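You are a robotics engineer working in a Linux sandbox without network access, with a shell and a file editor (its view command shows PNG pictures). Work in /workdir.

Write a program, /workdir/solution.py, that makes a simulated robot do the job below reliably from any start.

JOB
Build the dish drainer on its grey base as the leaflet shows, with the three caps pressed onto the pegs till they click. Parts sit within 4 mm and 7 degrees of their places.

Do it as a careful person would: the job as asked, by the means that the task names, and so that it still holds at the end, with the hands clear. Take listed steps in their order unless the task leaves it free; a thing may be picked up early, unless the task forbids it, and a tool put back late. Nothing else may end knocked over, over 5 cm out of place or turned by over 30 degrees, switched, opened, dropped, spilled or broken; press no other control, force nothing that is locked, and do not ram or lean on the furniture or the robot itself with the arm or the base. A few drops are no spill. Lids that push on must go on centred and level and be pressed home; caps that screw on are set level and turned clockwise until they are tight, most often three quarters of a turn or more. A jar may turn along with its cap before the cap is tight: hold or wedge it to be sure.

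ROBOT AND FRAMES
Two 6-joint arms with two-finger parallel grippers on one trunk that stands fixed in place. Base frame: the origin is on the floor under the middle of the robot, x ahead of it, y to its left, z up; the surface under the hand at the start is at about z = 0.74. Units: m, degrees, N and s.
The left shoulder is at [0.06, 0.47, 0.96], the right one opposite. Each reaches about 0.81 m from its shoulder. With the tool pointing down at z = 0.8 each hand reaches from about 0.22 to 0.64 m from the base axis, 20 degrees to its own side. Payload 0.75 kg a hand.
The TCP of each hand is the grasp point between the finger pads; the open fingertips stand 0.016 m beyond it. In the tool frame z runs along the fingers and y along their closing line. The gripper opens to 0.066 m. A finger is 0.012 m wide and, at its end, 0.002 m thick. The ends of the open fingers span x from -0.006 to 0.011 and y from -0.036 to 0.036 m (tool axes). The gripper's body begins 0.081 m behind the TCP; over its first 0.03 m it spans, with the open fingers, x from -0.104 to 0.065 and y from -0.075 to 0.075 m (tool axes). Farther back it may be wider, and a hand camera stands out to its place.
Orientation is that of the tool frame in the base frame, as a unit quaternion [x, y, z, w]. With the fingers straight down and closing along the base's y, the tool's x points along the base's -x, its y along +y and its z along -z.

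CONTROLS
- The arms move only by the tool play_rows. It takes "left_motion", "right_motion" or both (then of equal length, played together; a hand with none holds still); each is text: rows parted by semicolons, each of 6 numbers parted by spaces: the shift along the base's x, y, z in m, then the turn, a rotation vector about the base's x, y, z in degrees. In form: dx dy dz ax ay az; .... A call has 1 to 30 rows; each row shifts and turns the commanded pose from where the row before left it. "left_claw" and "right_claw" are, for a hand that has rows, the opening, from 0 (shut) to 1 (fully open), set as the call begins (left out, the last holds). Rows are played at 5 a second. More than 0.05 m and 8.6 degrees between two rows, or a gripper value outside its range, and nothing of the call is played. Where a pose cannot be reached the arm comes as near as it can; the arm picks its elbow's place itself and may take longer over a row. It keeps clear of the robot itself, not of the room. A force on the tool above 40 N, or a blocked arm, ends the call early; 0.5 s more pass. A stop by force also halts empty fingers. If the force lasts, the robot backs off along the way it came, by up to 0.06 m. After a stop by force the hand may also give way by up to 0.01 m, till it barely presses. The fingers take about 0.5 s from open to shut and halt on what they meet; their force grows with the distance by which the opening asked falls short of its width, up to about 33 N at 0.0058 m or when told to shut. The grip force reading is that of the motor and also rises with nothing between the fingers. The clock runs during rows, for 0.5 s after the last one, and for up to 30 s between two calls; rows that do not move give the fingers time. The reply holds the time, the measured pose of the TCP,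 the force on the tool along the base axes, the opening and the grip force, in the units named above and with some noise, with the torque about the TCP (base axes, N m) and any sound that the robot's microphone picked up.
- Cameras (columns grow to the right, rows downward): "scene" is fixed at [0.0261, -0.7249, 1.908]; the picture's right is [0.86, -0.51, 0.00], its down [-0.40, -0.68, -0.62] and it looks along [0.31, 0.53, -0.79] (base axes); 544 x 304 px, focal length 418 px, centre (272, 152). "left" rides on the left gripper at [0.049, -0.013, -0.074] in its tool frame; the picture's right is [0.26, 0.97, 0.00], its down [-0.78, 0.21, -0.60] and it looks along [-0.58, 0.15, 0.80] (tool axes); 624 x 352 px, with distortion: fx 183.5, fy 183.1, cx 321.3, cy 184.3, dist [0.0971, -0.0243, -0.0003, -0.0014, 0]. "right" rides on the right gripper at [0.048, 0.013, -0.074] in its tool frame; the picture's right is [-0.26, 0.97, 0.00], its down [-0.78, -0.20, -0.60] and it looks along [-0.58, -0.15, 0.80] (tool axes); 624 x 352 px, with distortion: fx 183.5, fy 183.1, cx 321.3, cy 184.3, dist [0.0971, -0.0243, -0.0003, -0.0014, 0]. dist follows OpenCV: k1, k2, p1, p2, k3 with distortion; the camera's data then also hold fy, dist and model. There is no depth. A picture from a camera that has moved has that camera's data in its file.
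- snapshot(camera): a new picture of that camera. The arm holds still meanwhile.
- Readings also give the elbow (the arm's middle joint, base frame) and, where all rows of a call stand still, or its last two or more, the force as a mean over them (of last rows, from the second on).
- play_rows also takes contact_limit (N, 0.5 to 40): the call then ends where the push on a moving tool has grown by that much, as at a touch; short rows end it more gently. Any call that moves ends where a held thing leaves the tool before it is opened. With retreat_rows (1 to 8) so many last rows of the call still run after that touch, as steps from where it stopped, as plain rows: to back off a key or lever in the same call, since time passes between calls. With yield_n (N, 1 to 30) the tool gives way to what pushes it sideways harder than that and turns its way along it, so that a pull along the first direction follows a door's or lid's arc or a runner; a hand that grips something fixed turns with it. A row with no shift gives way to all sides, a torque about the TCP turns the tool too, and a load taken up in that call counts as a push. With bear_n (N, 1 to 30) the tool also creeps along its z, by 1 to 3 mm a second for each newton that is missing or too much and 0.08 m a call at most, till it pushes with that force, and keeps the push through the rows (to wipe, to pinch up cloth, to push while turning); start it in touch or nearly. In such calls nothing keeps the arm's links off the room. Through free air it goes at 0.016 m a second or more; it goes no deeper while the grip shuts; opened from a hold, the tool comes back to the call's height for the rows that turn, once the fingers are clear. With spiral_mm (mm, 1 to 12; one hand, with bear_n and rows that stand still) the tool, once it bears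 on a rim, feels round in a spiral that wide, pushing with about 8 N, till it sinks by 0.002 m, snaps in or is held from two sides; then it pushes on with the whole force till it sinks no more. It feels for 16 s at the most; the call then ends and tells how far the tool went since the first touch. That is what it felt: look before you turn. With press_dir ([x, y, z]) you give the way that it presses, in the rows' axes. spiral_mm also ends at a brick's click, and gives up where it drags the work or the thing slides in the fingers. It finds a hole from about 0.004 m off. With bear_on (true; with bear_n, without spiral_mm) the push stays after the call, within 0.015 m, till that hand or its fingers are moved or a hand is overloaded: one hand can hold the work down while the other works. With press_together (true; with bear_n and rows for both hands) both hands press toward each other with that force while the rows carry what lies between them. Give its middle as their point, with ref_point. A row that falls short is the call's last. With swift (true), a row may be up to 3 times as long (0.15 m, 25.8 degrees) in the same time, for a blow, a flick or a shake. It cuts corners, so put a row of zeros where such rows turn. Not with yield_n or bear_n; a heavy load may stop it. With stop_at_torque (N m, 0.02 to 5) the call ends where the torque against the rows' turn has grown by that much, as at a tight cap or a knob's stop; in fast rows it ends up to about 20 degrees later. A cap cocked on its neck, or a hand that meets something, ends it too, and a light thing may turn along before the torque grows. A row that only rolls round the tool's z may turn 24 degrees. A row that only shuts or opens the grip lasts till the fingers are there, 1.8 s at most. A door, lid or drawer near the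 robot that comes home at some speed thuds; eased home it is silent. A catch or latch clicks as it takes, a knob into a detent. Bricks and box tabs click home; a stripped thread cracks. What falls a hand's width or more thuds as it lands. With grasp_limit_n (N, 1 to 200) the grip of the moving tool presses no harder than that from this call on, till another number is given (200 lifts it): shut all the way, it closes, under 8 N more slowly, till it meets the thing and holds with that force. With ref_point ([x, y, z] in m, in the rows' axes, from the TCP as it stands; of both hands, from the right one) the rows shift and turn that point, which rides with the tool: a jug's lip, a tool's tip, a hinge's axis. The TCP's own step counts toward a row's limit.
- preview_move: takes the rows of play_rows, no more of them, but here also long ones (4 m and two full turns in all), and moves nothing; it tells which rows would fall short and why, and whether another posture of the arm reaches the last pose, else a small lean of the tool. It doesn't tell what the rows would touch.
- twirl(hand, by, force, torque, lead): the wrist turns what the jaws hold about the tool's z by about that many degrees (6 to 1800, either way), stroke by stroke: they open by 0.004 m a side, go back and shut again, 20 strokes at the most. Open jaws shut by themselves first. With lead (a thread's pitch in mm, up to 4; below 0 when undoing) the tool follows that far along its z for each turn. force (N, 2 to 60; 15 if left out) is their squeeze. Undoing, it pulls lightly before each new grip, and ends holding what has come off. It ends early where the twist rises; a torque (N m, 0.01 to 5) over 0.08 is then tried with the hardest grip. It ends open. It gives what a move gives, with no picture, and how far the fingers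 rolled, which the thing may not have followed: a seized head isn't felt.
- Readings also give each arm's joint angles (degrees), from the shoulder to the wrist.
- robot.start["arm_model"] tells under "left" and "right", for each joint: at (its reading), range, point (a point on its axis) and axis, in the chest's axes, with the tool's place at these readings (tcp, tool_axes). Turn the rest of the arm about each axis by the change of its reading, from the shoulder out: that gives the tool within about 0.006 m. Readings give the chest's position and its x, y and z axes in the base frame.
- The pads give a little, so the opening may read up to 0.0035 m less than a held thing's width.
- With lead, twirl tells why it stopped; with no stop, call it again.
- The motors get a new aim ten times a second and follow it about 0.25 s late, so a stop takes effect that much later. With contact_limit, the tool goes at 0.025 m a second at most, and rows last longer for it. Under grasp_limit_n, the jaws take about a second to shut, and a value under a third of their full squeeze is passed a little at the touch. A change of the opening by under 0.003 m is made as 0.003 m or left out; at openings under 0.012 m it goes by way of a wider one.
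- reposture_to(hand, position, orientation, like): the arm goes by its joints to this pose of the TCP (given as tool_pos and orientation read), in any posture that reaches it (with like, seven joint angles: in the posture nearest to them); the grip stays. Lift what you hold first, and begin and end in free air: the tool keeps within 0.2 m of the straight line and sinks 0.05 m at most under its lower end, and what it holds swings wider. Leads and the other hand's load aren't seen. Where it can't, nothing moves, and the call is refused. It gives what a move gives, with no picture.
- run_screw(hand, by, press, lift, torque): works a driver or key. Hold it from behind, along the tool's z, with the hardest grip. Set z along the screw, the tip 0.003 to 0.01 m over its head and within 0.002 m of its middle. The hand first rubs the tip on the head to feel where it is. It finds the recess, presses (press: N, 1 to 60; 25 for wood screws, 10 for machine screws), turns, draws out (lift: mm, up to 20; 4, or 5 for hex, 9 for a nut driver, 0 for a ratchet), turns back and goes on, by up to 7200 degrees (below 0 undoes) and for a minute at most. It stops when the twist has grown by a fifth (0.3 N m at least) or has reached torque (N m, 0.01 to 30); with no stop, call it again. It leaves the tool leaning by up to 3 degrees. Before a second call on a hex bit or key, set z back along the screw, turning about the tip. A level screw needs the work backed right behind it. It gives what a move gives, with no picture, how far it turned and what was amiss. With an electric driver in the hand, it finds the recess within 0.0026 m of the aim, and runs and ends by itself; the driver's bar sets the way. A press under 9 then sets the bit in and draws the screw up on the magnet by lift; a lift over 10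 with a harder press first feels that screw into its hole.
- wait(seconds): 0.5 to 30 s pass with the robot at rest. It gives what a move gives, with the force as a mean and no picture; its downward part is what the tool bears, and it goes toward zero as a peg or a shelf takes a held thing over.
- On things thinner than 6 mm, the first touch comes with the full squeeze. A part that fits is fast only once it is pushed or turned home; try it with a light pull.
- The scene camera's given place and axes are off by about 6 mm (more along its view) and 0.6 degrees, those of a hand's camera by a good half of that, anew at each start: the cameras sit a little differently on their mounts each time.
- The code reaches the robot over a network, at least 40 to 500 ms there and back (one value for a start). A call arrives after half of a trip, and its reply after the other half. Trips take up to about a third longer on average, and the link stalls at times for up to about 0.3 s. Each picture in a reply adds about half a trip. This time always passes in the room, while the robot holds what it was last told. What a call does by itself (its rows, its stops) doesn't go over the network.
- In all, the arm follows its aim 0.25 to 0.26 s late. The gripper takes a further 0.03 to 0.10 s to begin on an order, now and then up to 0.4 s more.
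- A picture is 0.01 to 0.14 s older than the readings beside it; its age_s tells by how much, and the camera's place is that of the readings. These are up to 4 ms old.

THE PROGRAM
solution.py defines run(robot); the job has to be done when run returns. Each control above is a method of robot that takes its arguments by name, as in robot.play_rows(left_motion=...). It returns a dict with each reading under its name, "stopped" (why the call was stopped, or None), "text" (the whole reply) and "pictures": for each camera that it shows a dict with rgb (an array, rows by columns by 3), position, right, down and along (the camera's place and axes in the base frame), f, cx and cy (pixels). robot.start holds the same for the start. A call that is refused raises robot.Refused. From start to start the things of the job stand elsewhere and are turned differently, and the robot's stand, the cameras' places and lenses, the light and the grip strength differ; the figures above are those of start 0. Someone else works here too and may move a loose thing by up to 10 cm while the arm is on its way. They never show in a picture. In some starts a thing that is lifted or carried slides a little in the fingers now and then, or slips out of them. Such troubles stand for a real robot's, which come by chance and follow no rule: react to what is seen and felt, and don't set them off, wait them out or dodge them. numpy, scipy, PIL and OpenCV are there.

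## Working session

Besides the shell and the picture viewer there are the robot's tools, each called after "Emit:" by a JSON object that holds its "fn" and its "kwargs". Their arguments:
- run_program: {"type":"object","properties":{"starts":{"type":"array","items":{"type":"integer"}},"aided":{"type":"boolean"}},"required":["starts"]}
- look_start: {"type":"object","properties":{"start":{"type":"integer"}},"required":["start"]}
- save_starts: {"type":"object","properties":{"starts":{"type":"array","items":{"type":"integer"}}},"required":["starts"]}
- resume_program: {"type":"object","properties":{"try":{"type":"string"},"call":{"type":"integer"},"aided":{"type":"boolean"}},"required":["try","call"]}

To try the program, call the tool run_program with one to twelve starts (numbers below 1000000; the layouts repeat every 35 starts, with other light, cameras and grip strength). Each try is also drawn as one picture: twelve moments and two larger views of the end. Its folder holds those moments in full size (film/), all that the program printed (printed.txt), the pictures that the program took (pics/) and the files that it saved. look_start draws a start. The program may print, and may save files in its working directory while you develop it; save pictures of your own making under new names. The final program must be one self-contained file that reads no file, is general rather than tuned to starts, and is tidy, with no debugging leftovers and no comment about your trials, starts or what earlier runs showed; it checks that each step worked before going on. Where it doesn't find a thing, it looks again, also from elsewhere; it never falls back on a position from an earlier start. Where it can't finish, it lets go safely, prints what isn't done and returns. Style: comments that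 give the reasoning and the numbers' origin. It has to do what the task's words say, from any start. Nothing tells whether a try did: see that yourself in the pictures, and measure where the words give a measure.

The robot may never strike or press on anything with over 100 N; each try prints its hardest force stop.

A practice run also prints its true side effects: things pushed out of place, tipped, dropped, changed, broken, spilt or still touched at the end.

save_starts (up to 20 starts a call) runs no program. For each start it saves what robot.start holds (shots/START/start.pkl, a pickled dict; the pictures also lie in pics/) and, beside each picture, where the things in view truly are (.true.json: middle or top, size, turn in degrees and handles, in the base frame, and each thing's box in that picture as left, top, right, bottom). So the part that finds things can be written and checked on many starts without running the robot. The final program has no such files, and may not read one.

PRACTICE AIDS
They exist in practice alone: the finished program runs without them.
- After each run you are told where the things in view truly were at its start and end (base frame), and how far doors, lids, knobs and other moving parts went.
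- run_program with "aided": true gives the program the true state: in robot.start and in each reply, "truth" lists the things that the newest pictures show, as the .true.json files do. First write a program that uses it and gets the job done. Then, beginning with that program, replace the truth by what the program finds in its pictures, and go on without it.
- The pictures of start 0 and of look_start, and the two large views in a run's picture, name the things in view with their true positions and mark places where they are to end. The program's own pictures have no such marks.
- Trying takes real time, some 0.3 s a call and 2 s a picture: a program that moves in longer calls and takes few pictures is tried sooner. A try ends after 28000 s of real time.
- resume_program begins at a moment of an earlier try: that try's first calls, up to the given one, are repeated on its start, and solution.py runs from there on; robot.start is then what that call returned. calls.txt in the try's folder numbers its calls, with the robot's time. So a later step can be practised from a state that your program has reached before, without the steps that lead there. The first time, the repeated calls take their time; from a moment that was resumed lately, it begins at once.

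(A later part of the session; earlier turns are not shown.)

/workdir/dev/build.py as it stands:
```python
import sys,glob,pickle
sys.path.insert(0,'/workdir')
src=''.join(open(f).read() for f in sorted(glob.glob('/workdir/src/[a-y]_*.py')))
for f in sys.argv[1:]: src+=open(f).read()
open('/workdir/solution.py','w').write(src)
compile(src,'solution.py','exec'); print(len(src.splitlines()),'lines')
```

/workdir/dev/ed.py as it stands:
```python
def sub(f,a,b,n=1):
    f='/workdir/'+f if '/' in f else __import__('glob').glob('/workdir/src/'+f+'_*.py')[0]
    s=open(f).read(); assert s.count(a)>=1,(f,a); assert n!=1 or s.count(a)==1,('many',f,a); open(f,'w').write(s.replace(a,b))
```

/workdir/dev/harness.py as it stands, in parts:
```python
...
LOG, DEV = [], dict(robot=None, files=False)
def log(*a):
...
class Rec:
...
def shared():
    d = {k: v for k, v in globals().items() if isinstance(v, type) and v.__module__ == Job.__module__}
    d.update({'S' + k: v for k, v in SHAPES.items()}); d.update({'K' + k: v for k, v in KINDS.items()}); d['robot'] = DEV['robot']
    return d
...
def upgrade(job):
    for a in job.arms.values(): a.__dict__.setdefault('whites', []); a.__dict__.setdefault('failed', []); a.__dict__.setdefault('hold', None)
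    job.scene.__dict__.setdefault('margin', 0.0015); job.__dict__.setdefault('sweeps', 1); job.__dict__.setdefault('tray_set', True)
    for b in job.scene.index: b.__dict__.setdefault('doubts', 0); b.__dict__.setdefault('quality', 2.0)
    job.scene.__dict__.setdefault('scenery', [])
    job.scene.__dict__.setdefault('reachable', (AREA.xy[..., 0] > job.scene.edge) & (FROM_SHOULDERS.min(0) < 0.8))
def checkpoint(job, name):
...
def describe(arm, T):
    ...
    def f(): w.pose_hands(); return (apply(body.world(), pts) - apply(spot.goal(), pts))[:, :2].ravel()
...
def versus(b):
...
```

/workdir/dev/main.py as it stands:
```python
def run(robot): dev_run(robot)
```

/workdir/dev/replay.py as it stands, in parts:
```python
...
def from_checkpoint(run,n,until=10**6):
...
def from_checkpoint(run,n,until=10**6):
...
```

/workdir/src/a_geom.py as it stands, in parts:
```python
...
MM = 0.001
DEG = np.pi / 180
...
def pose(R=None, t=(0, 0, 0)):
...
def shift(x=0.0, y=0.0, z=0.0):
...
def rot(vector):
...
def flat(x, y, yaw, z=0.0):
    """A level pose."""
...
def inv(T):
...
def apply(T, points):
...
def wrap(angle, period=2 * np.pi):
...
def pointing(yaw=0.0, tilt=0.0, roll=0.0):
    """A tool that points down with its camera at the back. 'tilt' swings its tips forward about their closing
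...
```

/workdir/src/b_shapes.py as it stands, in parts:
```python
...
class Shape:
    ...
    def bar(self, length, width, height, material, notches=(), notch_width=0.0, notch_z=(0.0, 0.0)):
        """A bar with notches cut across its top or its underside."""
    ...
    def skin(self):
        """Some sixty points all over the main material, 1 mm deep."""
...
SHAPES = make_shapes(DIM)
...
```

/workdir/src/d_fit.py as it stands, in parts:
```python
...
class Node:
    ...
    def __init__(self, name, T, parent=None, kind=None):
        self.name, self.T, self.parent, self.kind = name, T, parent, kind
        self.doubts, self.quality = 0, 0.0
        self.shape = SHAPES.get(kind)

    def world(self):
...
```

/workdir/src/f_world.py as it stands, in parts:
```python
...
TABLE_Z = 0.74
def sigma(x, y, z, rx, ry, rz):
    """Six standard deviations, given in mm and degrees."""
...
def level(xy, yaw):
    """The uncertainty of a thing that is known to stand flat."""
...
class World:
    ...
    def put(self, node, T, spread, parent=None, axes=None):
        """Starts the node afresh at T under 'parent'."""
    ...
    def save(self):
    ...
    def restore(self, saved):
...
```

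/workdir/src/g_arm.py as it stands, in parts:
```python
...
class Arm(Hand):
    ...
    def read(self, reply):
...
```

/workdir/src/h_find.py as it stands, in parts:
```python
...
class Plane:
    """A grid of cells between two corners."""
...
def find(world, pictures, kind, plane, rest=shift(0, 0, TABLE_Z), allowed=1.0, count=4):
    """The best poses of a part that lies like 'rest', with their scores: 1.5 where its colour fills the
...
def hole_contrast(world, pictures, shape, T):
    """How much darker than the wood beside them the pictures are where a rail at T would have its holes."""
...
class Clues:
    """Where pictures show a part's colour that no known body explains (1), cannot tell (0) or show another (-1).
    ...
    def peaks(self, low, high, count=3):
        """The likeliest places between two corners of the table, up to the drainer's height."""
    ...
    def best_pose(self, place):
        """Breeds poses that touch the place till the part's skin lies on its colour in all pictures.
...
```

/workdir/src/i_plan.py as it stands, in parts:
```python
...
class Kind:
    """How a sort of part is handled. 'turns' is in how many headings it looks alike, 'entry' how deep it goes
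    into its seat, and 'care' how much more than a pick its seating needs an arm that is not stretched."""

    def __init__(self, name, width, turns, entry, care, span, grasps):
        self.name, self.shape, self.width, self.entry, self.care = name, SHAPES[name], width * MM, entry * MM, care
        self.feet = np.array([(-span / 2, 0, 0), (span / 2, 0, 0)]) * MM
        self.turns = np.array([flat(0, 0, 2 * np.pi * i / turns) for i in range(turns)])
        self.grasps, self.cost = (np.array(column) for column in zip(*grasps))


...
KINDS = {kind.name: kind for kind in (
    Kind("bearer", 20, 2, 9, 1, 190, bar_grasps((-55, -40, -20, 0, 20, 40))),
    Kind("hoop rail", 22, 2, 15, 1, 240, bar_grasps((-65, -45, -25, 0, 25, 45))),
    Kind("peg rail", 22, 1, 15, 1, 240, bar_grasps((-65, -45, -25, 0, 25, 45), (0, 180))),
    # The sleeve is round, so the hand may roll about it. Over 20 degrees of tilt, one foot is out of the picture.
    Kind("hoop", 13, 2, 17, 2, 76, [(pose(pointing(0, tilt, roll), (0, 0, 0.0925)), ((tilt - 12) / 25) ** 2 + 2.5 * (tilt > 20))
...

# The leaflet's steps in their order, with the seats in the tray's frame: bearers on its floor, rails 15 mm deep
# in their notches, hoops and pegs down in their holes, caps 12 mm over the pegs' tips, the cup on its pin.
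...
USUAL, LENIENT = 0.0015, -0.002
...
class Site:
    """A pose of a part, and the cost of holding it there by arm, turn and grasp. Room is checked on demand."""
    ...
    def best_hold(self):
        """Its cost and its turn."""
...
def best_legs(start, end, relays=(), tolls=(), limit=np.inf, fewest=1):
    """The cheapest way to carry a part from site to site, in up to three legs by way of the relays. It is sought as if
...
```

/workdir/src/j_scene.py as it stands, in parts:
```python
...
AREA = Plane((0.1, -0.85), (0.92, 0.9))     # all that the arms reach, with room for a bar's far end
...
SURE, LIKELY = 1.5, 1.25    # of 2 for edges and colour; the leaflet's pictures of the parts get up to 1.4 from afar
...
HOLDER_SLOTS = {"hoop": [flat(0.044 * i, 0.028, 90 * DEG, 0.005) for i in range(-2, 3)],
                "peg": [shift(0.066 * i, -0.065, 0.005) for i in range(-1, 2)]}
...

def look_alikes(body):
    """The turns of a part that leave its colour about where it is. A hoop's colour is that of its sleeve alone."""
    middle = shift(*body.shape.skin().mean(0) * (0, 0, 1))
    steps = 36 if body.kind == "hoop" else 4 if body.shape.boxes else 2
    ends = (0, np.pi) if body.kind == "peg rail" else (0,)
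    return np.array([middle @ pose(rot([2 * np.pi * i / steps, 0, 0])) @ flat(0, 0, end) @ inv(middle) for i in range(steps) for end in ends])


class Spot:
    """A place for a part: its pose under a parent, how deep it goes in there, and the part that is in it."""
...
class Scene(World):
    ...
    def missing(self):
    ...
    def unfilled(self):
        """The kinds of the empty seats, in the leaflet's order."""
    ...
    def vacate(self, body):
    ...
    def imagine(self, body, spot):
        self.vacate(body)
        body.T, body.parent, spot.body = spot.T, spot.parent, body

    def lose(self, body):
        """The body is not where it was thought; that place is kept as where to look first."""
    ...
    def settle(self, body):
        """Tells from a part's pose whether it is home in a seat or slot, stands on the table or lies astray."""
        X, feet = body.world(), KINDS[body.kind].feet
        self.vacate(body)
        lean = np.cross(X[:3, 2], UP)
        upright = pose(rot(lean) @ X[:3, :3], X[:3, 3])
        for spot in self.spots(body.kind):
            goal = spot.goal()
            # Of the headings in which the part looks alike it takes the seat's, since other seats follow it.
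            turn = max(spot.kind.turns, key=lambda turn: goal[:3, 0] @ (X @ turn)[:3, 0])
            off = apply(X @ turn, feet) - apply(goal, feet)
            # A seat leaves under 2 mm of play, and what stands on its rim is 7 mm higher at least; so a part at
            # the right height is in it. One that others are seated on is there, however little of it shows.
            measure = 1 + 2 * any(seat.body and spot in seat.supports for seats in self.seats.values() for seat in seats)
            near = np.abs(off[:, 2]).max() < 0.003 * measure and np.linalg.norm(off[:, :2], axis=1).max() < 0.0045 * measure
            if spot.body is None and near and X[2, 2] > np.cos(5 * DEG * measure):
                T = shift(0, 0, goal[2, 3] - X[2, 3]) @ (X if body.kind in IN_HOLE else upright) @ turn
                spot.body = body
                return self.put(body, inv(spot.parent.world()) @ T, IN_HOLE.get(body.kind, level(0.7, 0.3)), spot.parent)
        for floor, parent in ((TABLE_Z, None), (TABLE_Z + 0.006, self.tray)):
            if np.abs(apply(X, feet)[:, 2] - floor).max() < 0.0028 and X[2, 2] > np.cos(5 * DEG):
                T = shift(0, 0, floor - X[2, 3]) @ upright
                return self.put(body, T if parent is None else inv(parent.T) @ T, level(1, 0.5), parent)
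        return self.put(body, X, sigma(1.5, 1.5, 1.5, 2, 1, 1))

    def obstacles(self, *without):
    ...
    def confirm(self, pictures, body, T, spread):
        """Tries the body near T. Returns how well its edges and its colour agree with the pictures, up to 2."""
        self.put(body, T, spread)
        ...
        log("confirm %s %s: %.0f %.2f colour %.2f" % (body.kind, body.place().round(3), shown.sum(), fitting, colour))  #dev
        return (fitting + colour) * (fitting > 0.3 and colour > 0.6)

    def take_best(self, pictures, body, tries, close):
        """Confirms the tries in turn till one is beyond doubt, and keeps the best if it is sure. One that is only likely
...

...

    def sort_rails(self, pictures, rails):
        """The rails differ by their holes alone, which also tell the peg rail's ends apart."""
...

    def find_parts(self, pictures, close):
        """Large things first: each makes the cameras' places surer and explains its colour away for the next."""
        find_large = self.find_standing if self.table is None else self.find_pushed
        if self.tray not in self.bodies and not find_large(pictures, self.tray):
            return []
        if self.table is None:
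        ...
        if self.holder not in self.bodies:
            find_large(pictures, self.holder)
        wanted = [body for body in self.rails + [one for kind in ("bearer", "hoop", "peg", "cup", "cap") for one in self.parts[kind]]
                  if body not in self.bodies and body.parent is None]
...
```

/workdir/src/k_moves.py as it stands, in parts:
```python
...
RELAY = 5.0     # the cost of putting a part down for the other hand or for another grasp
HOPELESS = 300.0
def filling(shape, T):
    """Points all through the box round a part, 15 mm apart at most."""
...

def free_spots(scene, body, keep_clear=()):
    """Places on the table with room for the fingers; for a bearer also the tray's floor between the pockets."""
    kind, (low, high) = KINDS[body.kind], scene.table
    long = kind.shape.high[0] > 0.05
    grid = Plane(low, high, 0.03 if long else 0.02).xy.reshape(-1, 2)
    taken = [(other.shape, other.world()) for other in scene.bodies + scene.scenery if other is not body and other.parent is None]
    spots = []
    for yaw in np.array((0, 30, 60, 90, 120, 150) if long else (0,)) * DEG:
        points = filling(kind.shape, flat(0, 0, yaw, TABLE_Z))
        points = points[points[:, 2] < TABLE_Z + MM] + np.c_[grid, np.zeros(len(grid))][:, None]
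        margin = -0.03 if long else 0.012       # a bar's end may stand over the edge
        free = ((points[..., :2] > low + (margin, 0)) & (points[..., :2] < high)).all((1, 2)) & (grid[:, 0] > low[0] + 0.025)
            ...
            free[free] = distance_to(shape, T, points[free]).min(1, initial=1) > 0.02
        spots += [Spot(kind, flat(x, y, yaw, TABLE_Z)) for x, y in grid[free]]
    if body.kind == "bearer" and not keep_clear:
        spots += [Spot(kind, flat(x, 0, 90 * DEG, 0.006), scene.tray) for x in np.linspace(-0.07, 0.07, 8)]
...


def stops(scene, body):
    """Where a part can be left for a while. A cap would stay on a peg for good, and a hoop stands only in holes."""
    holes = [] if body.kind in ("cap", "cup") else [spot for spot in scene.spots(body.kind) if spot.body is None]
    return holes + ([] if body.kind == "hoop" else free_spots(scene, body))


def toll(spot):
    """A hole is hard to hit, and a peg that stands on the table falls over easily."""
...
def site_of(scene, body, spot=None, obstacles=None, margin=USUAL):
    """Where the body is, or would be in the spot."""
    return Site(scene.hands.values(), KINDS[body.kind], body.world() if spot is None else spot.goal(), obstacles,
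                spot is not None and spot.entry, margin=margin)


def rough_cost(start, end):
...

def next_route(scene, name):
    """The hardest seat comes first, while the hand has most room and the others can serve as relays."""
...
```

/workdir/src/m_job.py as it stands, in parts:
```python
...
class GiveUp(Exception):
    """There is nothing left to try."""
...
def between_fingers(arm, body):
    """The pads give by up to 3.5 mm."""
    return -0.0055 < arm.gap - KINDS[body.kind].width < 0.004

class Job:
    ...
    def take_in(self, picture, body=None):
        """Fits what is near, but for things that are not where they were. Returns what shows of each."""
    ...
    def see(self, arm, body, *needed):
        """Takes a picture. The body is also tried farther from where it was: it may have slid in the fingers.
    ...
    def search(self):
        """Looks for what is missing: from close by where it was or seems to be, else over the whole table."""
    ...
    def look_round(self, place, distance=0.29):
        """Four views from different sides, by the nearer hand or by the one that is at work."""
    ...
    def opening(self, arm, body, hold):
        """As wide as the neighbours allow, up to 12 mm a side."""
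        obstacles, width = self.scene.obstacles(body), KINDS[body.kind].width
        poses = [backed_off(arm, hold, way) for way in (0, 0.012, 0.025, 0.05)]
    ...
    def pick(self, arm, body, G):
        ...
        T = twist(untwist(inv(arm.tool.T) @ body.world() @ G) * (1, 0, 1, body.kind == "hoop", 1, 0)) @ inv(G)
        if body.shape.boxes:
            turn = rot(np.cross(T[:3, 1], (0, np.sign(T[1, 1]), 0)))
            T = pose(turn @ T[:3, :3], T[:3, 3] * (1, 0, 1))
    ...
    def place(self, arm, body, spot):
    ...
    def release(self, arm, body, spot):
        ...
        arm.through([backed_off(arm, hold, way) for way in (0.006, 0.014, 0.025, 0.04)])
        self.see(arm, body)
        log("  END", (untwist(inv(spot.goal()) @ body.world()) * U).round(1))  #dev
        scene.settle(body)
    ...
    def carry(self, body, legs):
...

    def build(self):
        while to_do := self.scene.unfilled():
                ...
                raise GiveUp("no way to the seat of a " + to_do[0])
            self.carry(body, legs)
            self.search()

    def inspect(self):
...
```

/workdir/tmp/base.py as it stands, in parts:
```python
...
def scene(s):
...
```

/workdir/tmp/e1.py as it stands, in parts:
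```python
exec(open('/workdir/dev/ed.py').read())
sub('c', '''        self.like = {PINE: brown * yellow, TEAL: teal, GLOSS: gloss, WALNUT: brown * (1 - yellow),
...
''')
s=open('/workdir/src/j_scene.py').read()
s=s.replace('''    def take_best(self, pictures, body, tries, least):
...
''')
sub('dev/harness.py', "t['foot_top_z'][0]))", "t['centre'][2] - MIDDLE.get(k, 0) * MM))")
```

```bash
cd /workdir; cat > tmp/ed1.py <<'EOF'
exec(open('/workdir/dev/ed.py').read())
sub('d', "        self.doubts, self.quality = 0, 0.0\n", "        self.doubts, self.quality, self.handling = 0, 0.0, KINDS.get(kind)\n")
sub('i', '''into its seat, and 'care' how much more than a pick its seating needs an arm that is not stretched."""

    def __init__(self, name, width, turns, entry, care, span, grasps):
        self.name, self.shape, self.width, self.entry, self.care = name, SHAPES[name], width * MM, entry * MM, care
''', '''into its seat, and 'care' how much more than a pick its seating needs an arm that is not stretched.
    A fallen part has a Kind of its own, with the poses in which it lies on the table ('rest') and topples ('brink')."""

    def __init__(self, name, width, turns, entry, care, span, grasps, rest=None, brink=None):
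        self.name, self.shape, self.width, self.entry, self.care = name, SHAPES[name], width * MM, entry * MM, care
        self.rest, self.brink = rest, brink
''')
sub('i', '''# The leaflet's steps in their order''', '''
def by_the_tips(R, point, depth):
    """The grasp in which the middle of the fingers' ends is that far beyond the point."""
    return pose(R, point) @ shift(-0.0034, 0, depth - 0.0164)


def fallen_round(name, radius, height, depth):
    """A hand that takes a lying part leaning by some 45 degrees, stands it up by leaning as much the other way.
    One that is upside down is first laid on its side. 'height' is where on its axis it is taken."""
    kind, rest = KINDS[name], shift(-height, 0, radius) @ pose(rot([0, 90 * DEG, 0]))
    grasps = [(by_the_tips(pointing(0, side * tilt), (0, 0, height), depth), 0.0)
              for side in (1, -1) for tilt in (20, 38, 45, 53, 62, 90, 127, 135, 142)]
    return Kind(name, kind.width / MM, 24, kind.entry / MM, 1, 0, grasps, rest)


def fallen_hoop():
    """The sleeve lies 6 mm over the table, so the hand may lean by 20 degrees at most to take it."""
    grasps = [(by_the_tips(pointing(0, 0, side * roll), (0, 0, 0.0915), depth * MM), (8 - depth) / 2)
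              for side in (1, -1) for roll, depth in ((15, 8), (35, 8), (55, 5), (70, 2), (78, 3), (88, 4))]
    return Kind("hoop", 13, 2, 17, 1, 76, grasps, shift(0, 0.05, 0.003) @ pose(rot([88 * DEG, 0, 0])))


def fallen_bar(name, quarters):
    """A bar that has rolled by quarter turns cannot be set upright with a finger under it. It is taken by the last
    8 mm of the fingers, and set on an edge 5 degrees past its balance; any farther and the hand would touch the table."""
    sizes, side = (SHAPES[name].boxes[0][1][1] * 2, 0.026 if name == "bearer" else 0.028), np.sign(quarters)
    wide, tall = sizes[::-1] if quarters % 2 else sizes

    def lying(quarters, tall):
        return shift(0, 0, tall / 2) @ pose(rot([quarters * np.pi / 2, 0, 0])) @ shift(0, 0, -sizes[1] / 2)

    grasps = [(inv(lying(quarters, tall)) @ by_the_tips(pointing(yaw, tilt), (x * MM, 0, tall), 0.008), (x / 40) ** 2)
              for yaw in (0, 180) for tilt in (0, 8, 20, 32) for x in (-30, 0, 30)]
    edge = shift(0, -side * tall / 2, 0)
    brink = edge @ pose(rot([side * (np.arctan(tall / wide) - 5 * DEG), 0, 0])) @ inv(edge) @ lying(quarters - side, wide)
    return Kind(name, wide / MM, 1, 0, 1, 0, grasps, lying(quarters, tall), shift(0, 0, -MM) @ brink)


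FALLEN = {"peg": fallen_round("peg", 0.007, 0.07, 0.0025), "cap": fallen_round("cap", 0.009, 0.0088, 0.004),
          "cup": fallen_round("cup", 0.027, 0.055, 0.012), "hoop": fallen_hoop(),
          **{(name, quarters): fallen_bar(name, quarters) for name in ("bearer", "hoop rail", "peg rail") for quarters in (-2, -1, 1, 2)}}


def handling(name, X):
    """How a part in the pose X is handled."""
    if name in FALLEN:
        return KINDS[name] if X[2, 2] > np.cos(25 * DEG) else FALLEN[name]
    return FALLEN.get((name, round(np.arctan2(X[2, 1], X[2, 2]) / (np.pi / 2))), KINDS[name])


# The leaflet's steps in their order''')
sub('j', """        self.vacate(body)
        lean = np.cross""", """        self.vacate(body)
        body.handling = handling(body.kind, X)
        lean = np.cross""")
sub('j', """        return self.put(body, X, sigma(1.5, 1.5, 1.5, 2, 1, 1))
""", """        if len(body.handling.turns) > 2:    # a round part is described with its y level, so that a grasp closes level
            X = X @ flat(0, 0, np.arctan2(-X[2, 1], -X[2, 0]))
        return self.put(body, X, sigma(1.5, 1.5, 1.5, 2, 2, 1))
""")
sub('m', "arm.gap - KINDS[body.kind].width", "arm.gap - body.handling.width")
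sub('m', "self.scene.obstacles(body), KINDS[body.kind].width", "self.scene.obstacles(body), body.handling.width")
sub('m', "        if body.shape.boxes:\n            turn = rot", "        if body.shape.boxes and body.handling.rest is None:\n            turn = rot")
sub('k', "Site(scene.hands.values(), KINDS[body.kind], body.world()", "Site(scene.hands.values(), body.handling, body.world()")
sub('k', '''def free_spots(scene, body, keep_clear=()):
    """Places on the table with room for the fingers; for a bearer also the tray's floor between the pockets."""
    kind, (low, high) = KINDS[body.kind], scene.table
    long = kind.shape.high[0] > 0.05
    grid = Plane(low, high, 0.03 if long else 0.02).xy.reshape(-1, 2)
''', '''def free_spots(scene, body, keep_clear=(), lying=None):
    """Places on the table with room for the fingers, for the part upright or in the pose 'lying'.
    For a bearer also the tray's floor between the pockets."""
    kind, (low, high) = body.handling, scene.table
    long = kind.shape.high[0] > 0.05
    rest, cell, yaws = (np.eye(4), 0.03 if long else 0.02, 6 if long else 1) if lying is None else (lying, 0.06, 12)
    grid = Plane(low, high, cell).xy.reshape(-1, 2)
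''')
sub('k', """    for yaw in np.array((0, 30, 60, 90, 120, 150) if long else (0,)) * DEG:
        points = filling(kind.shape, flat(0, 0, yaw, TABLE_Z))
        points = points[points[:, 2] < TABLE_Z + MM] + np.c_[grid, np.zeros(len(grid))][:, None]
""", """    for yaw in np.arange(yaws) * 30 * DEG:
        points = filling(kind.shape, flat(0, 0, yaw, TABLE_Z) @ rest)
        points = points[points[:, 2] < TABLE_Z + 3 * MM] + np.c_[grid, np.zeros(len(grid))][:, None]
""")
sub('k', """Spot(kind, flat(x, y, yaw, TABLE_Z)) for x, y in grid[free]]
    if body.kind == "bearer" and not keep_clear:""", """Spot(kind, flat(x, y, yaw, TABLE_Z) @ rest) for x, y in grid[free]]
    if kind is KINDS["bearer"] and not keep_clear:""")
sub('k', """    return holes + ([] if body.kind == "hoop" else free_spots(scene, body))
""", """    lying = [] if body.handling.rest is None else free_spots(scene, body, lying=body.handling.rest)
    return lying if body.handling.brink is not None else holes + ([] if body.kind == "hoop" else free_spots(scene, body)) + lying
""")
sub('k', '''def next_route(scene, name):''', '''def righting(scene, body):
    """The legs that stand a fallen part up, or topple a bar. It may first have to be turned or brought nearer as it lies."""
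    kind, obstacles, spots = body.handling, scene.obstacles(body), stops(scene, body)
    lying = [spot for spot in spots if spot.T[2, 2] < 0.9]
    goals = [spot for spot in spots if spot not in lying] if kind.brink is None else free_spots(scene, body, lying=kind.brink)
    start, *relays = (site_of(scene, body, spot, obstacles, LENIENT) for spot in [None] + lying)
    ends, least = [(site_of(scene, body, spot, obstacles, LENIENT), spot) for spot in goals], start.best_hold()[0]
    best = (HOPELESS, [])
    for end, goal in sorted(ends, key=lambda one: min(rough_cost(start, one[0]), least + RELAY + one[0].cost.min()))[:150]:
        extra = toll(goal) + 5 * np.linalg.norm(goal.goal()[:3, 3] - body.place())
        cost, legs = best_legs(start, end, relays, [2 * RELAY] * len(relays), best[0] - extra - 0.5)
        if legs:
            best = (cost + extra, [(arm, G, goal if i is None else lying[i]) for arm, G, i in legs])
    log("righting", body.kind, "%.0f" % best[0], len(best[1]), len(goals), len(lying))  #dev
    return best[1]


def next_route(scene, name):''')
sub('m', """        self.see(arm, body)
        log("  END\"""", """        arm.hold = None
        if spot.kind.brink is not None and abs(goal[2, 1] * goal[2, 2]) > 0.1:
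            return scene.lose(body)     # it has toppled, and is looked for anew
        arm.hold = hold
        self.see(arm, body)
        log("  END\"""")
sub('m', """    def build(self):""", """    def tidy(self):
        \"\"\"Finds what is missing and stands up what has fallen over, as far as there is room for that now.\"\"\"
        for _ in range(8):
            self.search()
            fallen = [body for body in self.scene.bodies if body.handling and body.handling.rest is not None]
            plan = next(((body, legs) for body in fallen if (legs := righting(self.scene, body))), None)
            if plan is None:
                return
            checkpoint(self, "fallen")  #dev
            self.carry(*plan)
        raise GiveUp("the %s keeps falling over" % plan[0].kind)

    def build(self):""")
sub('m', """            self.carry(body, legs)
            self.search()
""", """            self.carry(body, legs)
            self.tidy()
""")
sub('m', """        self.search()
        if not self.tray_set:""", """        self.tidy()
        if not self.tray_set:""")
# finding
s=open('/workdir/src/j_scene.py').read()
a=s.index("    def take_best("); b=s.index("    def sort_rails(")
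s=s[:a]+'''    def take_best(self, pictures, body, tries, close, enough=1.65):
        """Confirms the tries in turn till one is good enough, and keeps the best if it is sure. One that is only likely
        counts near the places looked at from 'close' by (anywhere if that is None); else it is where to look next."""
        before = self.save()
        best = (LIKELY, before)
        for arguments in tries:
            quality = self.confirm(pictures, body, *arguments)
            if quality > best[0]:
                best = (quality, self.save())
            self.restore(before)
            if quality > enough:
                break
        T = best[1][0][body][0]
        near = close is None or any(np.linalg.norm(T[:3, 3] - place) < 0.15 for place in close)
        self.restore(best[1] if near or best[0] >= SURE else before)
        body.T, body.quality = T, best[0]
        return body in self.bodies

    def as_standing(self, pictures, body):
        """The tries for a body that stands on the table."""
        found = [T for score, T in find(self, pictures, body.kind, AREA, allowed=self.reachable) if score > 0.6]
        if body is self.holder:
            return [(T @ flat(0, 0, turn), level(8, 4)) for T in found[:2] for turn in (0, np.pi)]
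        return [(T, level(6, 3)) for T in found]

    def as_pushed(self, pictures, body):
        """The tray or the holder has not moved at all, or by 10 cm at most and with less than a quarter turn."""
        near = np.linalg.norm(AREA.xy - body.T[:2, 3], axis=-1) < 0.15
        found = [T @ flat(0, 0, np.pi * (T[:2, 0] @ body.T[:2, 0] < 0))
                 for _, T in find(self, pictures, body.kind, AREA, allowed=near)]
        return [(T, level(8, 4)) for T in [body.T] + found]

    def as_seated(self, body):
        """One that was lost over a seat may have fallen into it."""
        seats = [spot.goal() for spot in self.spots(body.kind) if spot.body is None and spot.parent in self.bodies]
        return [(shift(0, 0, 0.003) @ T, sigma(3, 3, 4, 3, 3, 2)) for T in seats if np.linalg.norm(T[:2, 3] - body.T[:2, 3]) < 0.04]

    def as_fallen(self, pictures, body):
        """A part that fell may lie anyhow. Where none is made out, the likeliest spot of its colour is where to look next."""
        clues = Clues(self, pictures, body.shape)
        places = clues.peaks(self.table[0] - (0, 0.02), self.table[1] + (0.05, 0.02))
        found = sorted((clues.best_pose(place) for place in places), key=lambda one: -one[0])
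        log("clues", [(round(float(s), 2), X[:3, 3].round(3).tolist()) for s, X in found])  #dev
        if found and body.quality <= LIKELY:
            body.T = found[0][1]
        return [(X, sigma(2, 2, 2, *[10 if body.kind == "cap" else 3] * 3)) for clue, T in found if clue > max(0.15, 0.7 * found[0][0])
                for X in look_alikes(body, T) if apply(X, body.shape.bulk[:, :3])[:, 2].min() > TABLE_Z - 0.006]

    def find_part(self, pictures, body, close):
        if self.table is None:
            return self.take_best(pictures, body, self.as_standing(pictures, body), close)
        if body.shape.boxes:    # a bar on its side or back can pass for one that stands, so all ways are compared
            body.quality = 0.0
            tries = self.as_seated(body) + self.as_standing(pictures, body)[:2] + self.as_fallen(pictures, body)
            return self.take_best(pictures, body, tries, close, 1.92)
        return (self.take_best(pictures, body, self.as_seated(body), [])
                or body.kind not in HOLDER_SLOTS and self.take_best(pictures, body, self.as_standing(pictures, body), close)
                or self.take_best(pictures, body, self.as_fallen(pictures, body), close))

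'''+s[b:]
s=s.replace('''        find_large = self.find_standing if self.table is None else self.find_pushed
        if self.tray not in self.bodies and not find_large(pictures, self.tray):
''','''        tries = self.as_standing if self.table is None else self.as_pushed
        if self.tray not in self.bodies and not self.take_best(pictures, self.tray, tries(pictures, self.tray), None):
''').replace("            find_large(pictures, self.holder)\n","            self.take_best(pictures, self.holder, tries(pictures, self.holder), None)\n")
s=s.replace('''def look_alikes(body):
    """The turns of a part that leave its colour about where it is. A hoop's colour is that of its sleeve alone."""
    middle = shift(*body.shape.skin().mean(0) * (0, 0, 1))
    steps = 36 if body.kind == "hoop" else 4 if body.shape.boxes else 2
    ends = (0, np.pi) if body.kind == "peg rail" else (0,)
    return np.array([middle @ pose(rot([2 * np.pi * i / steps, 0, 0])) @ flat(0, 0, end) @ inv(middle) for i in range(steps) for end in ends])
''','''def look_alikes(body, T):
    """The poses that leave a part's colour about where it is at T. A hoop's colour is that of its sleeve alone,
    and a bar most likely lies on one of its faces."""
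    middle = shift(*body.shape.skin().mean(0) * (0, 0, 1))
    rolls = np.linspace(0, 2 * np.pi, 36 if body.kind == "hoop" else 4 if body.shape.boxes else 2, endpoint=False)
    if body.shape.boxes:
        off = wrap(np.arctan2(T[2, 1], T[2, 2]), np.pi / 2)
        rolls = np.r_[rolls - off, rolls[:4 * (abs(off) > 8 * DEG)]]
    return [T @ middle @ pose(rot([roll, 0, 0])) @ inv(middle) for roll in rolls]
''')
s=s.replace('''        return (fitting + colour) * (fitting > 0.3 and colour > 0.6)
''','''        # Upside down a part shows fewer edges that could tell against it; a rail's holes tell for it.
        fitting -= 0.06 * (body.T[2, 2] < -0.5)
        if body in self.rails and self.table is not None:
            colour += max(hole_contrast(self, views, SHAPES[body.kind], body.T @ flat(0, 0, end)) for end in (0, np.pi)) - 0.1
        return (fitting + colour) * (fitting > 0.3 and colour > 0.6)
''')
open('/workdir/src/j_scene.py','w').write(s)
sub('dev/harness.py', "b.__dict__.setdefault('doubts', 0);", "b.__dict__.setdefault('doubts', 0); b.__dict__.setdefault('handling', KINDS.get(b.kind));")
sub('dev/harness.py', "d['robot'] = DEV['robot']", "d.update({'F' + str(k): v for k, v in FALLEN.items()}); d['robot'] = DEV['robot']")
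sub('dev/harness.py', "    job.scene.__dict__.setdefault('scenery', [])", "    job.scene.__dict__.setdefault('scenery', [])\n    for b in job.scene.scenery: b.__dict__.setdefault('handling', None)")
EOF
python3 tmp/ed1.py; sed -n '/    def bar(/,/^$/p' src/b_shapes.py; sed -n '/^def wrap/,/^$/p' src/a_geom.py
cat > tmp/w3.py <<'EOF'
from sv import *
import re
def test(run,n):
    job=from_checkpoint(run,n); scene=job.scene
    for arm,body in job.load.items():
        if body is not None and not between_fingers(arm,body): scene.lose(body); job.load[arm]=None
    lost=[b for b in scene.missing() if b.parent is None]
    if len(lost)!=1 or not lost[0].shape.boxes or lost[0].kind in('tray','holder'): return
    body=lost[0]; place=body.place()
    try: pictures=job.look_round(place)
    except Exception as e: return
    for p in pictures: job.take_in(p)
    del LOG[:]; t=time.time(); ok=scene.find_parts(pictures,[place]); t=time.time()-t
    if ok: scene.settle(body)
    X=body.world()
    print(run[4:],n,body.kind,bool(ok),'q%.2f'%body.quality,'roll %.0f'%(np.arctan2(X[2,1],X[2,2])/DEG),'pitch %.0f z%.3f'%(X[2,0]/DEG,X[2,3]),versus(body),'%.0fs'%t,[l.split(': ')[1].split()[1] for l in LOG if 'confirm' in l])
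    if ok and body.handling.rest is not None:
        t=time.time(); legs=righting(scene,body); print('   ',LOG[-1],'%.0fs'%(time.time()-t),[(a.name,describe(a,(s.goal())@G),s.goal()[:3,3].round(2)) for a,G,s in legs])
for run in sorted(os.listdir('runs')):
    if run[:3] in('032','033','036','037') and os.path.exists(f'runs/{run}/log.txt'):
        ns=[int(l.split()[0]) for l in open(f'runs/{run}/log.txt') if re.search('TROUBLE.*(left the tool|slipped|(rail|bearer) is not)',l)]
        for n in ns[:2]:
            test(run,n)
EOF
cd tmp; OMP_NUM_THREADS=1 timeout 570 python3 w3.py 2>&1 | sed "s/'//g" | cut -c1-200
```

```text
    def bar(self, length, width, height, material, notches=(), notch_width=0.0, notch_z=(0.0, 0.0)):
        """A bar with notches cut across its top or its underside."""
        on_top = notch_z[0] > 0
        xs = [-length / 2] + [x + s * notch_width / 2 for x in notches for s in (-1, 1)] + [length / 2]
        cut, rim, back = (notch_z[0], height, 0.0) if on_top else (notch_z[1], 0.0, height)
        profile = [(-length / 2, back)]
        for i, (x0, x1) in enumerate(zip(xs, xs[1:])):
            z = cut if i % 2 else rim
            profile += [(x0, z), (x1, z)]
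            if i % 2 == 0:
                self.boxes.append(((x0, -width / 2, 0.0), (x1, width / 2, height), material))
        if notches:
            self.boxes.append(((xs[0], -width / 2, min(cut, back)), (xs[-1], width / 2, max(cut, back)), material))
        profile.append((length / 2, back))
        for (x0, z0), (x1, z1) in zip(profile, profile[1:] + profile[:1]):
            self.line((x0, -width / 2, z0), (x0, width / 2, z0))
            for y in (-width / 2, width / 2):
                self.line((x0, y, z0), (x1, y, z1))

def wrap(angle, period=2 * np.pi):
    return (angle + period / 2) % period - period / 2

start35 220 bearer True q1.97 roll -0 pitch 0 z0.746  T(-7 -5 0 y0.0 t0) 2s [0.97]
start38 83 bearer True q1.96 roll -0 pitch 0 z0.746  T(-11 -5 0 y-0.4 t0) 3s [0.69, 0.13, 0.96]
start38 130 bearer True q1.95 roll -0 pitch 0 z0.746  T(-11 -3 0 y-0.4 t0) 3s [0.64, 0.95]
start39 343 bearer True q1.91 roll -0 pitch 0 z0.746  T(4 -1 0 y-0.5 t0) 6s [0.91, 0.70, 0.33, 0.18, 0.19, 0.26, 0.46, 0.39, 0.61]
start40 127 bearer True q1.94 roll 92 pitch 0 z0.758  T(3 -2 1 y-0.1 t2) 3s [0.44, 0.58, 0.94]
    141 righting bearer 17 1 72 52 1s [(left, reach 0.505 lean 58 q456 -12 103 85, array([0.38, 0.38, 0.74]))]
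start40 151 bearer True q1.97 roll -91 pitch -1 z0.756  T(1 -2 -0 y-0.1 t1) 4s [0.48, 0.40, 0.55, 0.51, 0.97]
    161 righting bearer 18 1 72 52 0s [(right, reach 0.317 lean 57 q456 71 61 107, array([ 0.38, -0.52,  0.74]))]
start41 193 bearer True q1.94 roll -0 pitch 0 z0.740  T(-1 6 0 y0.5 t0) 2s [0.94]
start41 1370 bearer True q1.88 roll -0 pitch -0 z0.746  T(5 4 -0 y0.4 t0) 6s [0.88, 0.74, 0.19, 0.21, 0.12, 0.02, 0.33, 0.39, 0.26, 0.04]
start44 1746 bearer True q1.86 roll -0 pitch 0 z0.746  T(1 7 -0 y0.5 t0) 3s [0.86, 0.78, 0.58]
start48 104 bearer True q1.88 roll 0 pitch -0 z0.740  T(1 8 -6 y-0.5 t0) 6s [0.88, 0.88, 0.55, 0.48, 0.52, 0.36, 0.49, 0.31, 0.50, 0.54, 0.51, 0.30, 0.52, 0.53]
start48 250 bearer True q1.87 roll 0 pitch 0 z0.746  T(-1 1 -0 y0.1 t0) 3s [0.87, 0.34]
start52 140 bearer True q1.95 roll 0 pitch 0 z0.740  T(16 -5 0 y-1.0 t0) 2s [0.95]
start71 165 bearer True q1.92 roll 0 pitch -0 z0.746  T(-1 -1 0 y0.5 t0) 2s [0.93]
start71 177 bearer True q1.94 roll 0 pitch -0 z0.746  T(-1 -1 0 y0.5 t0) 2s [0.94]
start56 287 peg rail False q1.25 roll -26 pitch -6 z0.761  T(-16 14 -3 y-6.6 t7) 17s [0.07, 0.27, 0.22, 0.25, 0.20, 0.19, 0.13, 0.39, 0.30, 0.30, 0.23, 0.16, 0.20, 0.24, 0.19, 0.31, 0.32, 0.34, 0.37, 
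start56 312 peg rail True q1.27 roll -89 pitch 6 z0.766  T(-9 -14 -17 y-0.7 t69) 10s [0.39, 0.22, 0.34, 0.43, 0.46, 0.49, 0.33, 0.43, 0.22, 0.23, 0.25, 0.35, 0.21, 0.29]
    322 righting peg rail 20 1 160 109 1s [(left, reach 0.491 lean 59 q456 -8 102 96, array([0.33, 0.34, 0.75]))]
start67 168 hoop rail True q1.88 roll -0 pitch -0 z0.740  T(0 -0 0 y-0.5 t0) 11s [0.73, 0.56, 0.28, 0.55, 0.39, 0.46, 0.29, 0.56, 0.24, 0.47, 0.29, 0.54, 0.42, 0.62, 0.32, 0.64, 0.47]
start88 333 peg rail True q2.05 roll -0 pitch 0 z0.740  T(-1 -1 0 y0.1 t0) 3s [0.91]
start97 213 hoop rail True q1.82 roll -91 pitch -0 z0.752  T(8 -9 0 y-0.5 t1) 12s [0.44, 0.41, 0.67, 0.49, 0.90, 0.42, 0.61, 0.49, 0.72, 0.62, 0.54, 0.76, 0.55, 0.61, 0.81, 0.37, 0.51, 0.30, 0.48]
    224 righting hoop rail 10 1 52 40 0s [(left, reach 0.418 lean 57 q456 -1 88 -91, array([0.28, 0.55, 0.75]))]
start97 235 hoop rail True q1.88 roll 90 pitch 0 z0.752  T(8 -9 1 y-1.1 t0) 12s [0.36, 0.47, 0.64, 0.46, 0.93, 0.49, 0.61, 0.83, 0.38, 0.60, 0.89, 0.46, 0.64, 0.34, 0.93, 0.47, 0.37, 0.62, 0.43]
    245 righting hoop rail 13 1 53 36 0s [(left, reach 0.418 lean 57 q456 -1 88 -91, array([0.28, 0.55, 0.75]))]
```

```bash
cd /workdir; awk '$1>=268 && $1<=420' runs/036_start56/log.txt | grep -v "   see\|confirm\|CK\|clues" | cut -c1-150 | head -24; tail -1 runs/036_start56/log.txt | cut -c1-100; ls runs/036_start56/v029*.jpg; python3 - <<'EOF'
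import cv2,glob,numpy as np
fs=sorted(glob.glob('/workdir/runs/036_start56/v02[89]*.jpg'))[-5:-1]
print(fs); ims=[cv2.resize(cv2.imread(f),(624,352)) for f in fs]
cv2.imwrite('/workdir/tmp/m.jpg',np.vstack([np.hstack(ims[:2]),np.hstack(ims[2:])]))
EOF
```

```text
283   shut 0.0218 [0.2 0.1 0.2 -0.2 -0.2 -0.]
285 PLACE left peg rail [0.465 -0.051 0.757] reach 0.582 lean 12 q456 -9 67 48
287 TROUBLE the peg rail has slipped out
289 SEARCH close ('peg rail', array([0.496, -0.027,  0.798]))
302    CARRIER holder 16 of 56 -> 48 [3.2 -2.5 0. 0. 0. -0.7]
302    CARRIER tray 19 of 49 -> 21 [-0.2 1.8 -0. -0. -0. 0.6]
302 holes [[[0.23, -0.06]]]
302   found peg rail [0.49 0.054 0.756] False up 0.93
302 route peg rail 12.9
312    WIDE [40.78 0.56] [-4.9 0. 7.9 2.2 -8.2 0.3]
312 TROUBLE the peg rail is not where it was
313 SEARCH close ('peg rail', array([0.489, 0.048, 0.764]))
322    CARRIER tray 44 of 94 -> 50 [-0.4 0.5 -0. 0. 0. -0.]
322 holes [[[-0.01, 0.0]]]
322   found peg rail [0.511 -0.018 0.784] False up -0.95
322 route peg rail 300.0
322 GIVEUP no way to the seat of a peg rail
326 JUDGE BAD br1.0 br1.0 hl1.0 hl1.0 pl59.7 hp274.7 hp296.5 hp323.0 hp352.9 hp384.9 pg217.8 pg282.6 pg347.8 cp357.7 cp288.6 calls 326 t 491.6 cpu 136
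326 JUDGE BAD br1.0 br1.0 hl1.0 hl1.0 pl59.7 hp274.7 hp296.5 hp323.0 hp352.9 hp384.9 pg217.8 pg282.6
runs/036_start56/v0296.jpg
runs/036_start56/v0298.jpg
['/workdir/runs/036_start56/v0281.jpg', '/workdir/runs/036_start56/v0285.jpg', '/workdir/runs/036_start56/v0296.jpg']Traceback (most recent call last):
  File "<stdin>", line 4, in <module>
    return _nx.concatenate(arrs, 0, dtype=dtype, casting=casting)
           ~~~~~~~~~~~~~~~^^^^^^^^^^^^^^^^^^^^^^^^^^^^^^^^^^^^^^^
ValueError: all the input array dimensions except for the concatenation axis must match exactly, but along dimension 1, the array at index 0 has size 1248 and the array at index 1 has size 624
```

View /workdir/tmp/m.jpg

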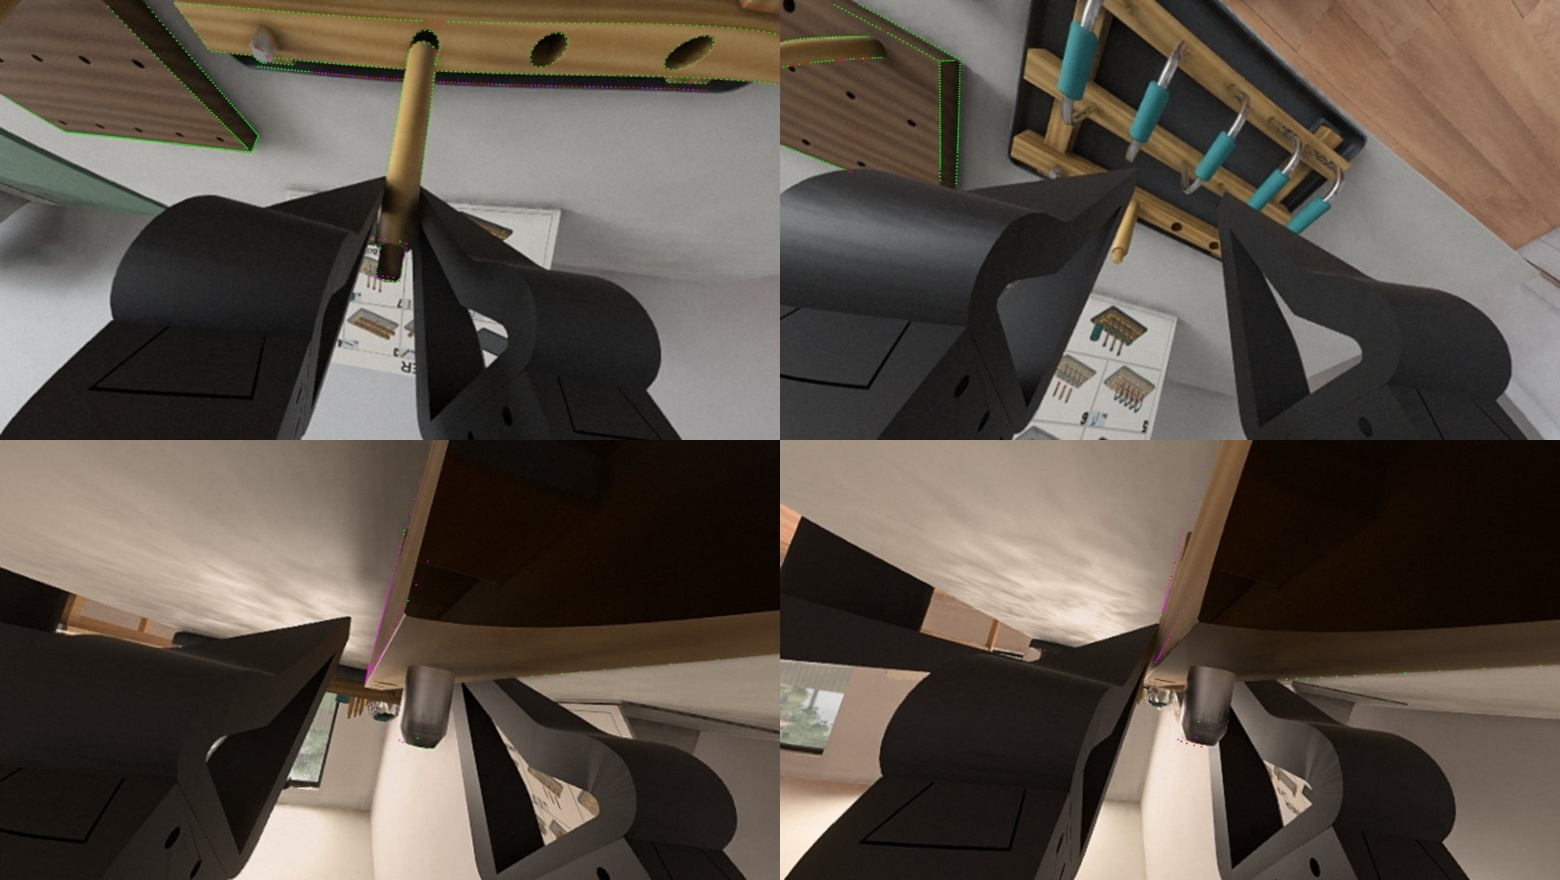

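```bash
cd /workdir; python3 - <<'EOF'
import cv2,glob,numpy as np
fs=[f for f in sorted(glob.glob('/workdir/runs/036_start56/v03*.jpg')) if 300<=int(f[-8:-4])<=322]
print([f[-8:-4] for f in fs]); ims=[cv2.resize(cv2.imread(f),(624,352)) for f in fs[:2]+fs[2:4]]
cv2.imwrite('/workdir/tmp/m.jpg',np.vstack([np.hstack(ims[:2]),np.hstack(ims[2:])]))
EOF
```

```text
['0300', '0302', '0307', '0312', '0316', '0318', '0320', '0322']
```

View /workdir/tmp/m.jpg

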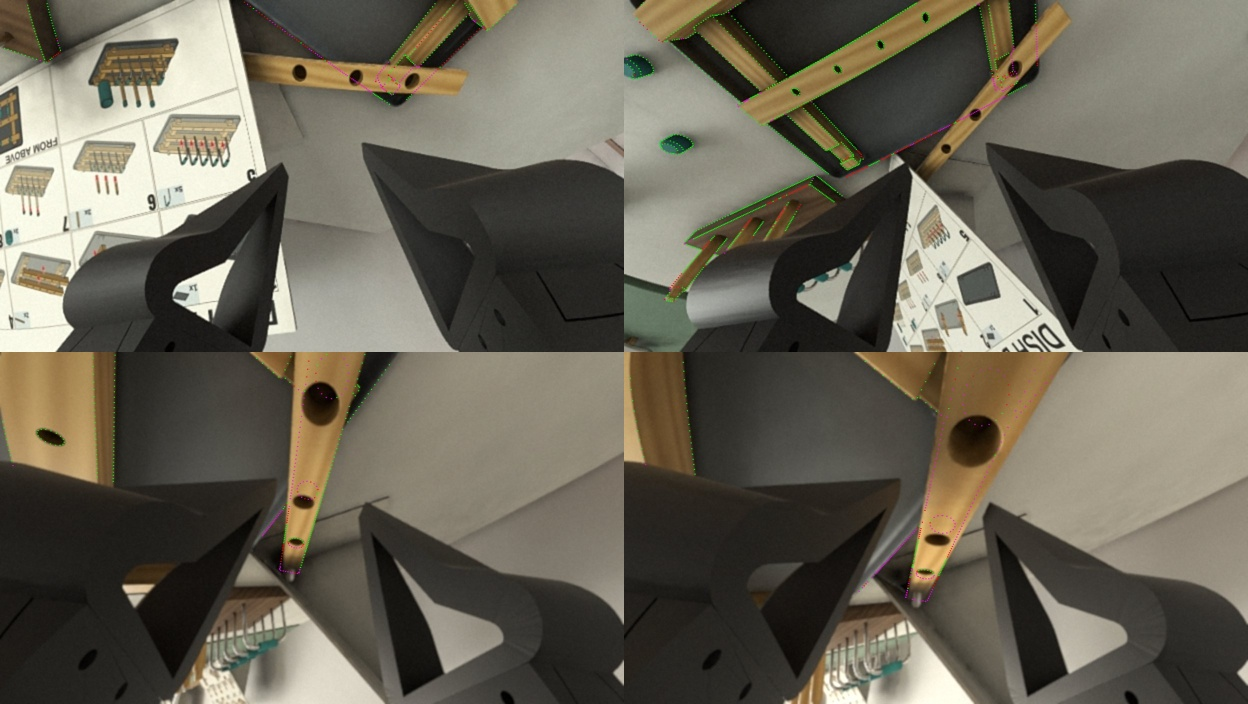

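```bash
cd /workdir; cat > tmp/ed1.py <<'EOF'
exec(open('/workdir/dev/ed.py').read())
sub('j', """        return [(T, level(6, 3)) for T in found]
""", """        in_tray = [self.tray in self.bodies and (np.abs(apply(inv(self.tray.T), T[:3, 3])) < self.tray.shape.high).all() for T in found]
        return [(shift(0, 0, 0.006 * inside) @ T, level(6, 3)) for T, inside in zip(found, in_tray)]
""")
sub('j', "The tries for a body that stands on the table.", "The tries for a body that stands on the table or on the tray's floor.")
EOF
python3 tmp/ed1.py; cat > dev/main_short.py <<'EOF'
class Enough(Exception): pass
_build = Job.build
def short_build(self):
    while (to_do := self.scene.unfilled()) and to_do[0] in ('bearer', 'hoop rail'):
        cost, body, legs = next_route(self.scene, to_do[0]); self.carry(body, legs); self.tidy()
    raise GiveUp('enough')
Job.build = short_build
EOF
python3 dev/build.py dev/harness.py dev/main_short.py dev/main.py; echo 037_start97/ck0213.pkl > dev/resume.txt
```

```text
2905 lines
```

Emit:
{"fn": "resume_program", "kwargs": {"try": "037_start97", "call": 213, "aided": true}}

```text
start 97: the program ran to its end; ended at 610 s after 162 calls; force stops 0; side effects: none; picture: runs/038_start97/film.png
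truly, at the start (base frame, m): drainer base middle [0.444, 0.142, 0.75], turned -88.0 degrees; notched bearer middle [0.37, 0.647, 0.753], turned 75.0 degrees; notched bearer middle [0.429, 0.583, 0.753], turned -91.0 degrees; hoop rail middle [0.425, 0.34, 0.754], turned 0.0 degrees; hoop rail middle [0.425, 0.416, 0.754], turned 0.0 degrees; peg rail middle [0.495, 0.499, 0.761], turned -175.0 degrees; plate hoop middle [0.477, -0.093, 0.794], turned -94.0 degrees; plate hoop middle [0.474, -0.136, 0.794], turned -94.0 degrees; plate hoop middle [0.471, -0.18, 0.794], turned -94.0 degrees; plate hoop middle [0.469, -0.224, 0.794], turned -94.0 degrees; plate hoop middle [0.466, -0.268, 0.794], turned -94.0 degrees; glass peg middle [0.383, -0.109, 0.8], turned -94.0 degrees; glass peg middle [0.379, -0.175, 0.8], turned -94.0 degrees; glass peg middle [0.375, -0.241, 0.8], turned -94.0 degrees; cutlery cup middle [0.351, -0.372, 0.785], turned 88.0 degrees; peg cap middle [0.266, 0.042, 0.749], turned -87.0 degrees
truly, at the end (base frame, m): drainer base middle [0.369, 0.119, 0.75], turned -88.0 degrees; notched bearer middle [0.375, -0.001, 0.759], turned -87.0 degrees; notched bearer middle [0.364, 0.239, 0.759], turned -87.0 degrees; hoop rail middle [0.293, 0.116, 0.771], turned -87.0 degrees; hoop rail middle [0.37, 0.119, 0.771], turned -87.0 degrees; peg rail middle [0.346, 0.499, 0.761], turned 91.0 degrees; plate hoop middle [0.477, -0.093, 0.794], turned -94.0 degrees; plate hoop middle [0.474, -0.136, 0.794], turned -94.0 degrees; plate hoop middle [0.471, -0.18, 0.794], turned -94.0 degrees; plate hoop middle [0.469, -0.224, 0.794], turned -94.0 degrees; plate hoop middle [0.466, -0.268, 0.794], turned -94.0 degrees; glass peg middle [0.383, -0.109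, 0.8], turned -94.0 degrees; glass peg middle [0.379, -0.175, 0.8], turned -94.0 degrees; glass peg middle [0.375, -0.241, 0.8], turned -94.0 degrees; cutlery cup middle [0.351, -0.372, 0.785], turned 88.0 degrees; peg cap middle [0.434, 0.698, 0.749], turned -117.0 degrees
Trouble: stopped in row 7 (left hand): the held thing left the tool; the commanded pose is now the measured one
Giving up: enough. Not in place: peg rail, hoop, hoop, hoop, hoop, hoop, peg, peg, peg, cap, cap, cap, cup.
375 JUDGE BAD br0.8 hl0.4 hl1.0 pl390.5 hp184.5 hp211.9 hp244.7 hp281.1 hp319.1 pg217.2 pg281.7 pg346.8 cp400.4 cp496.7 cp286.8 calls 375 t 609.4 cpu 42
```

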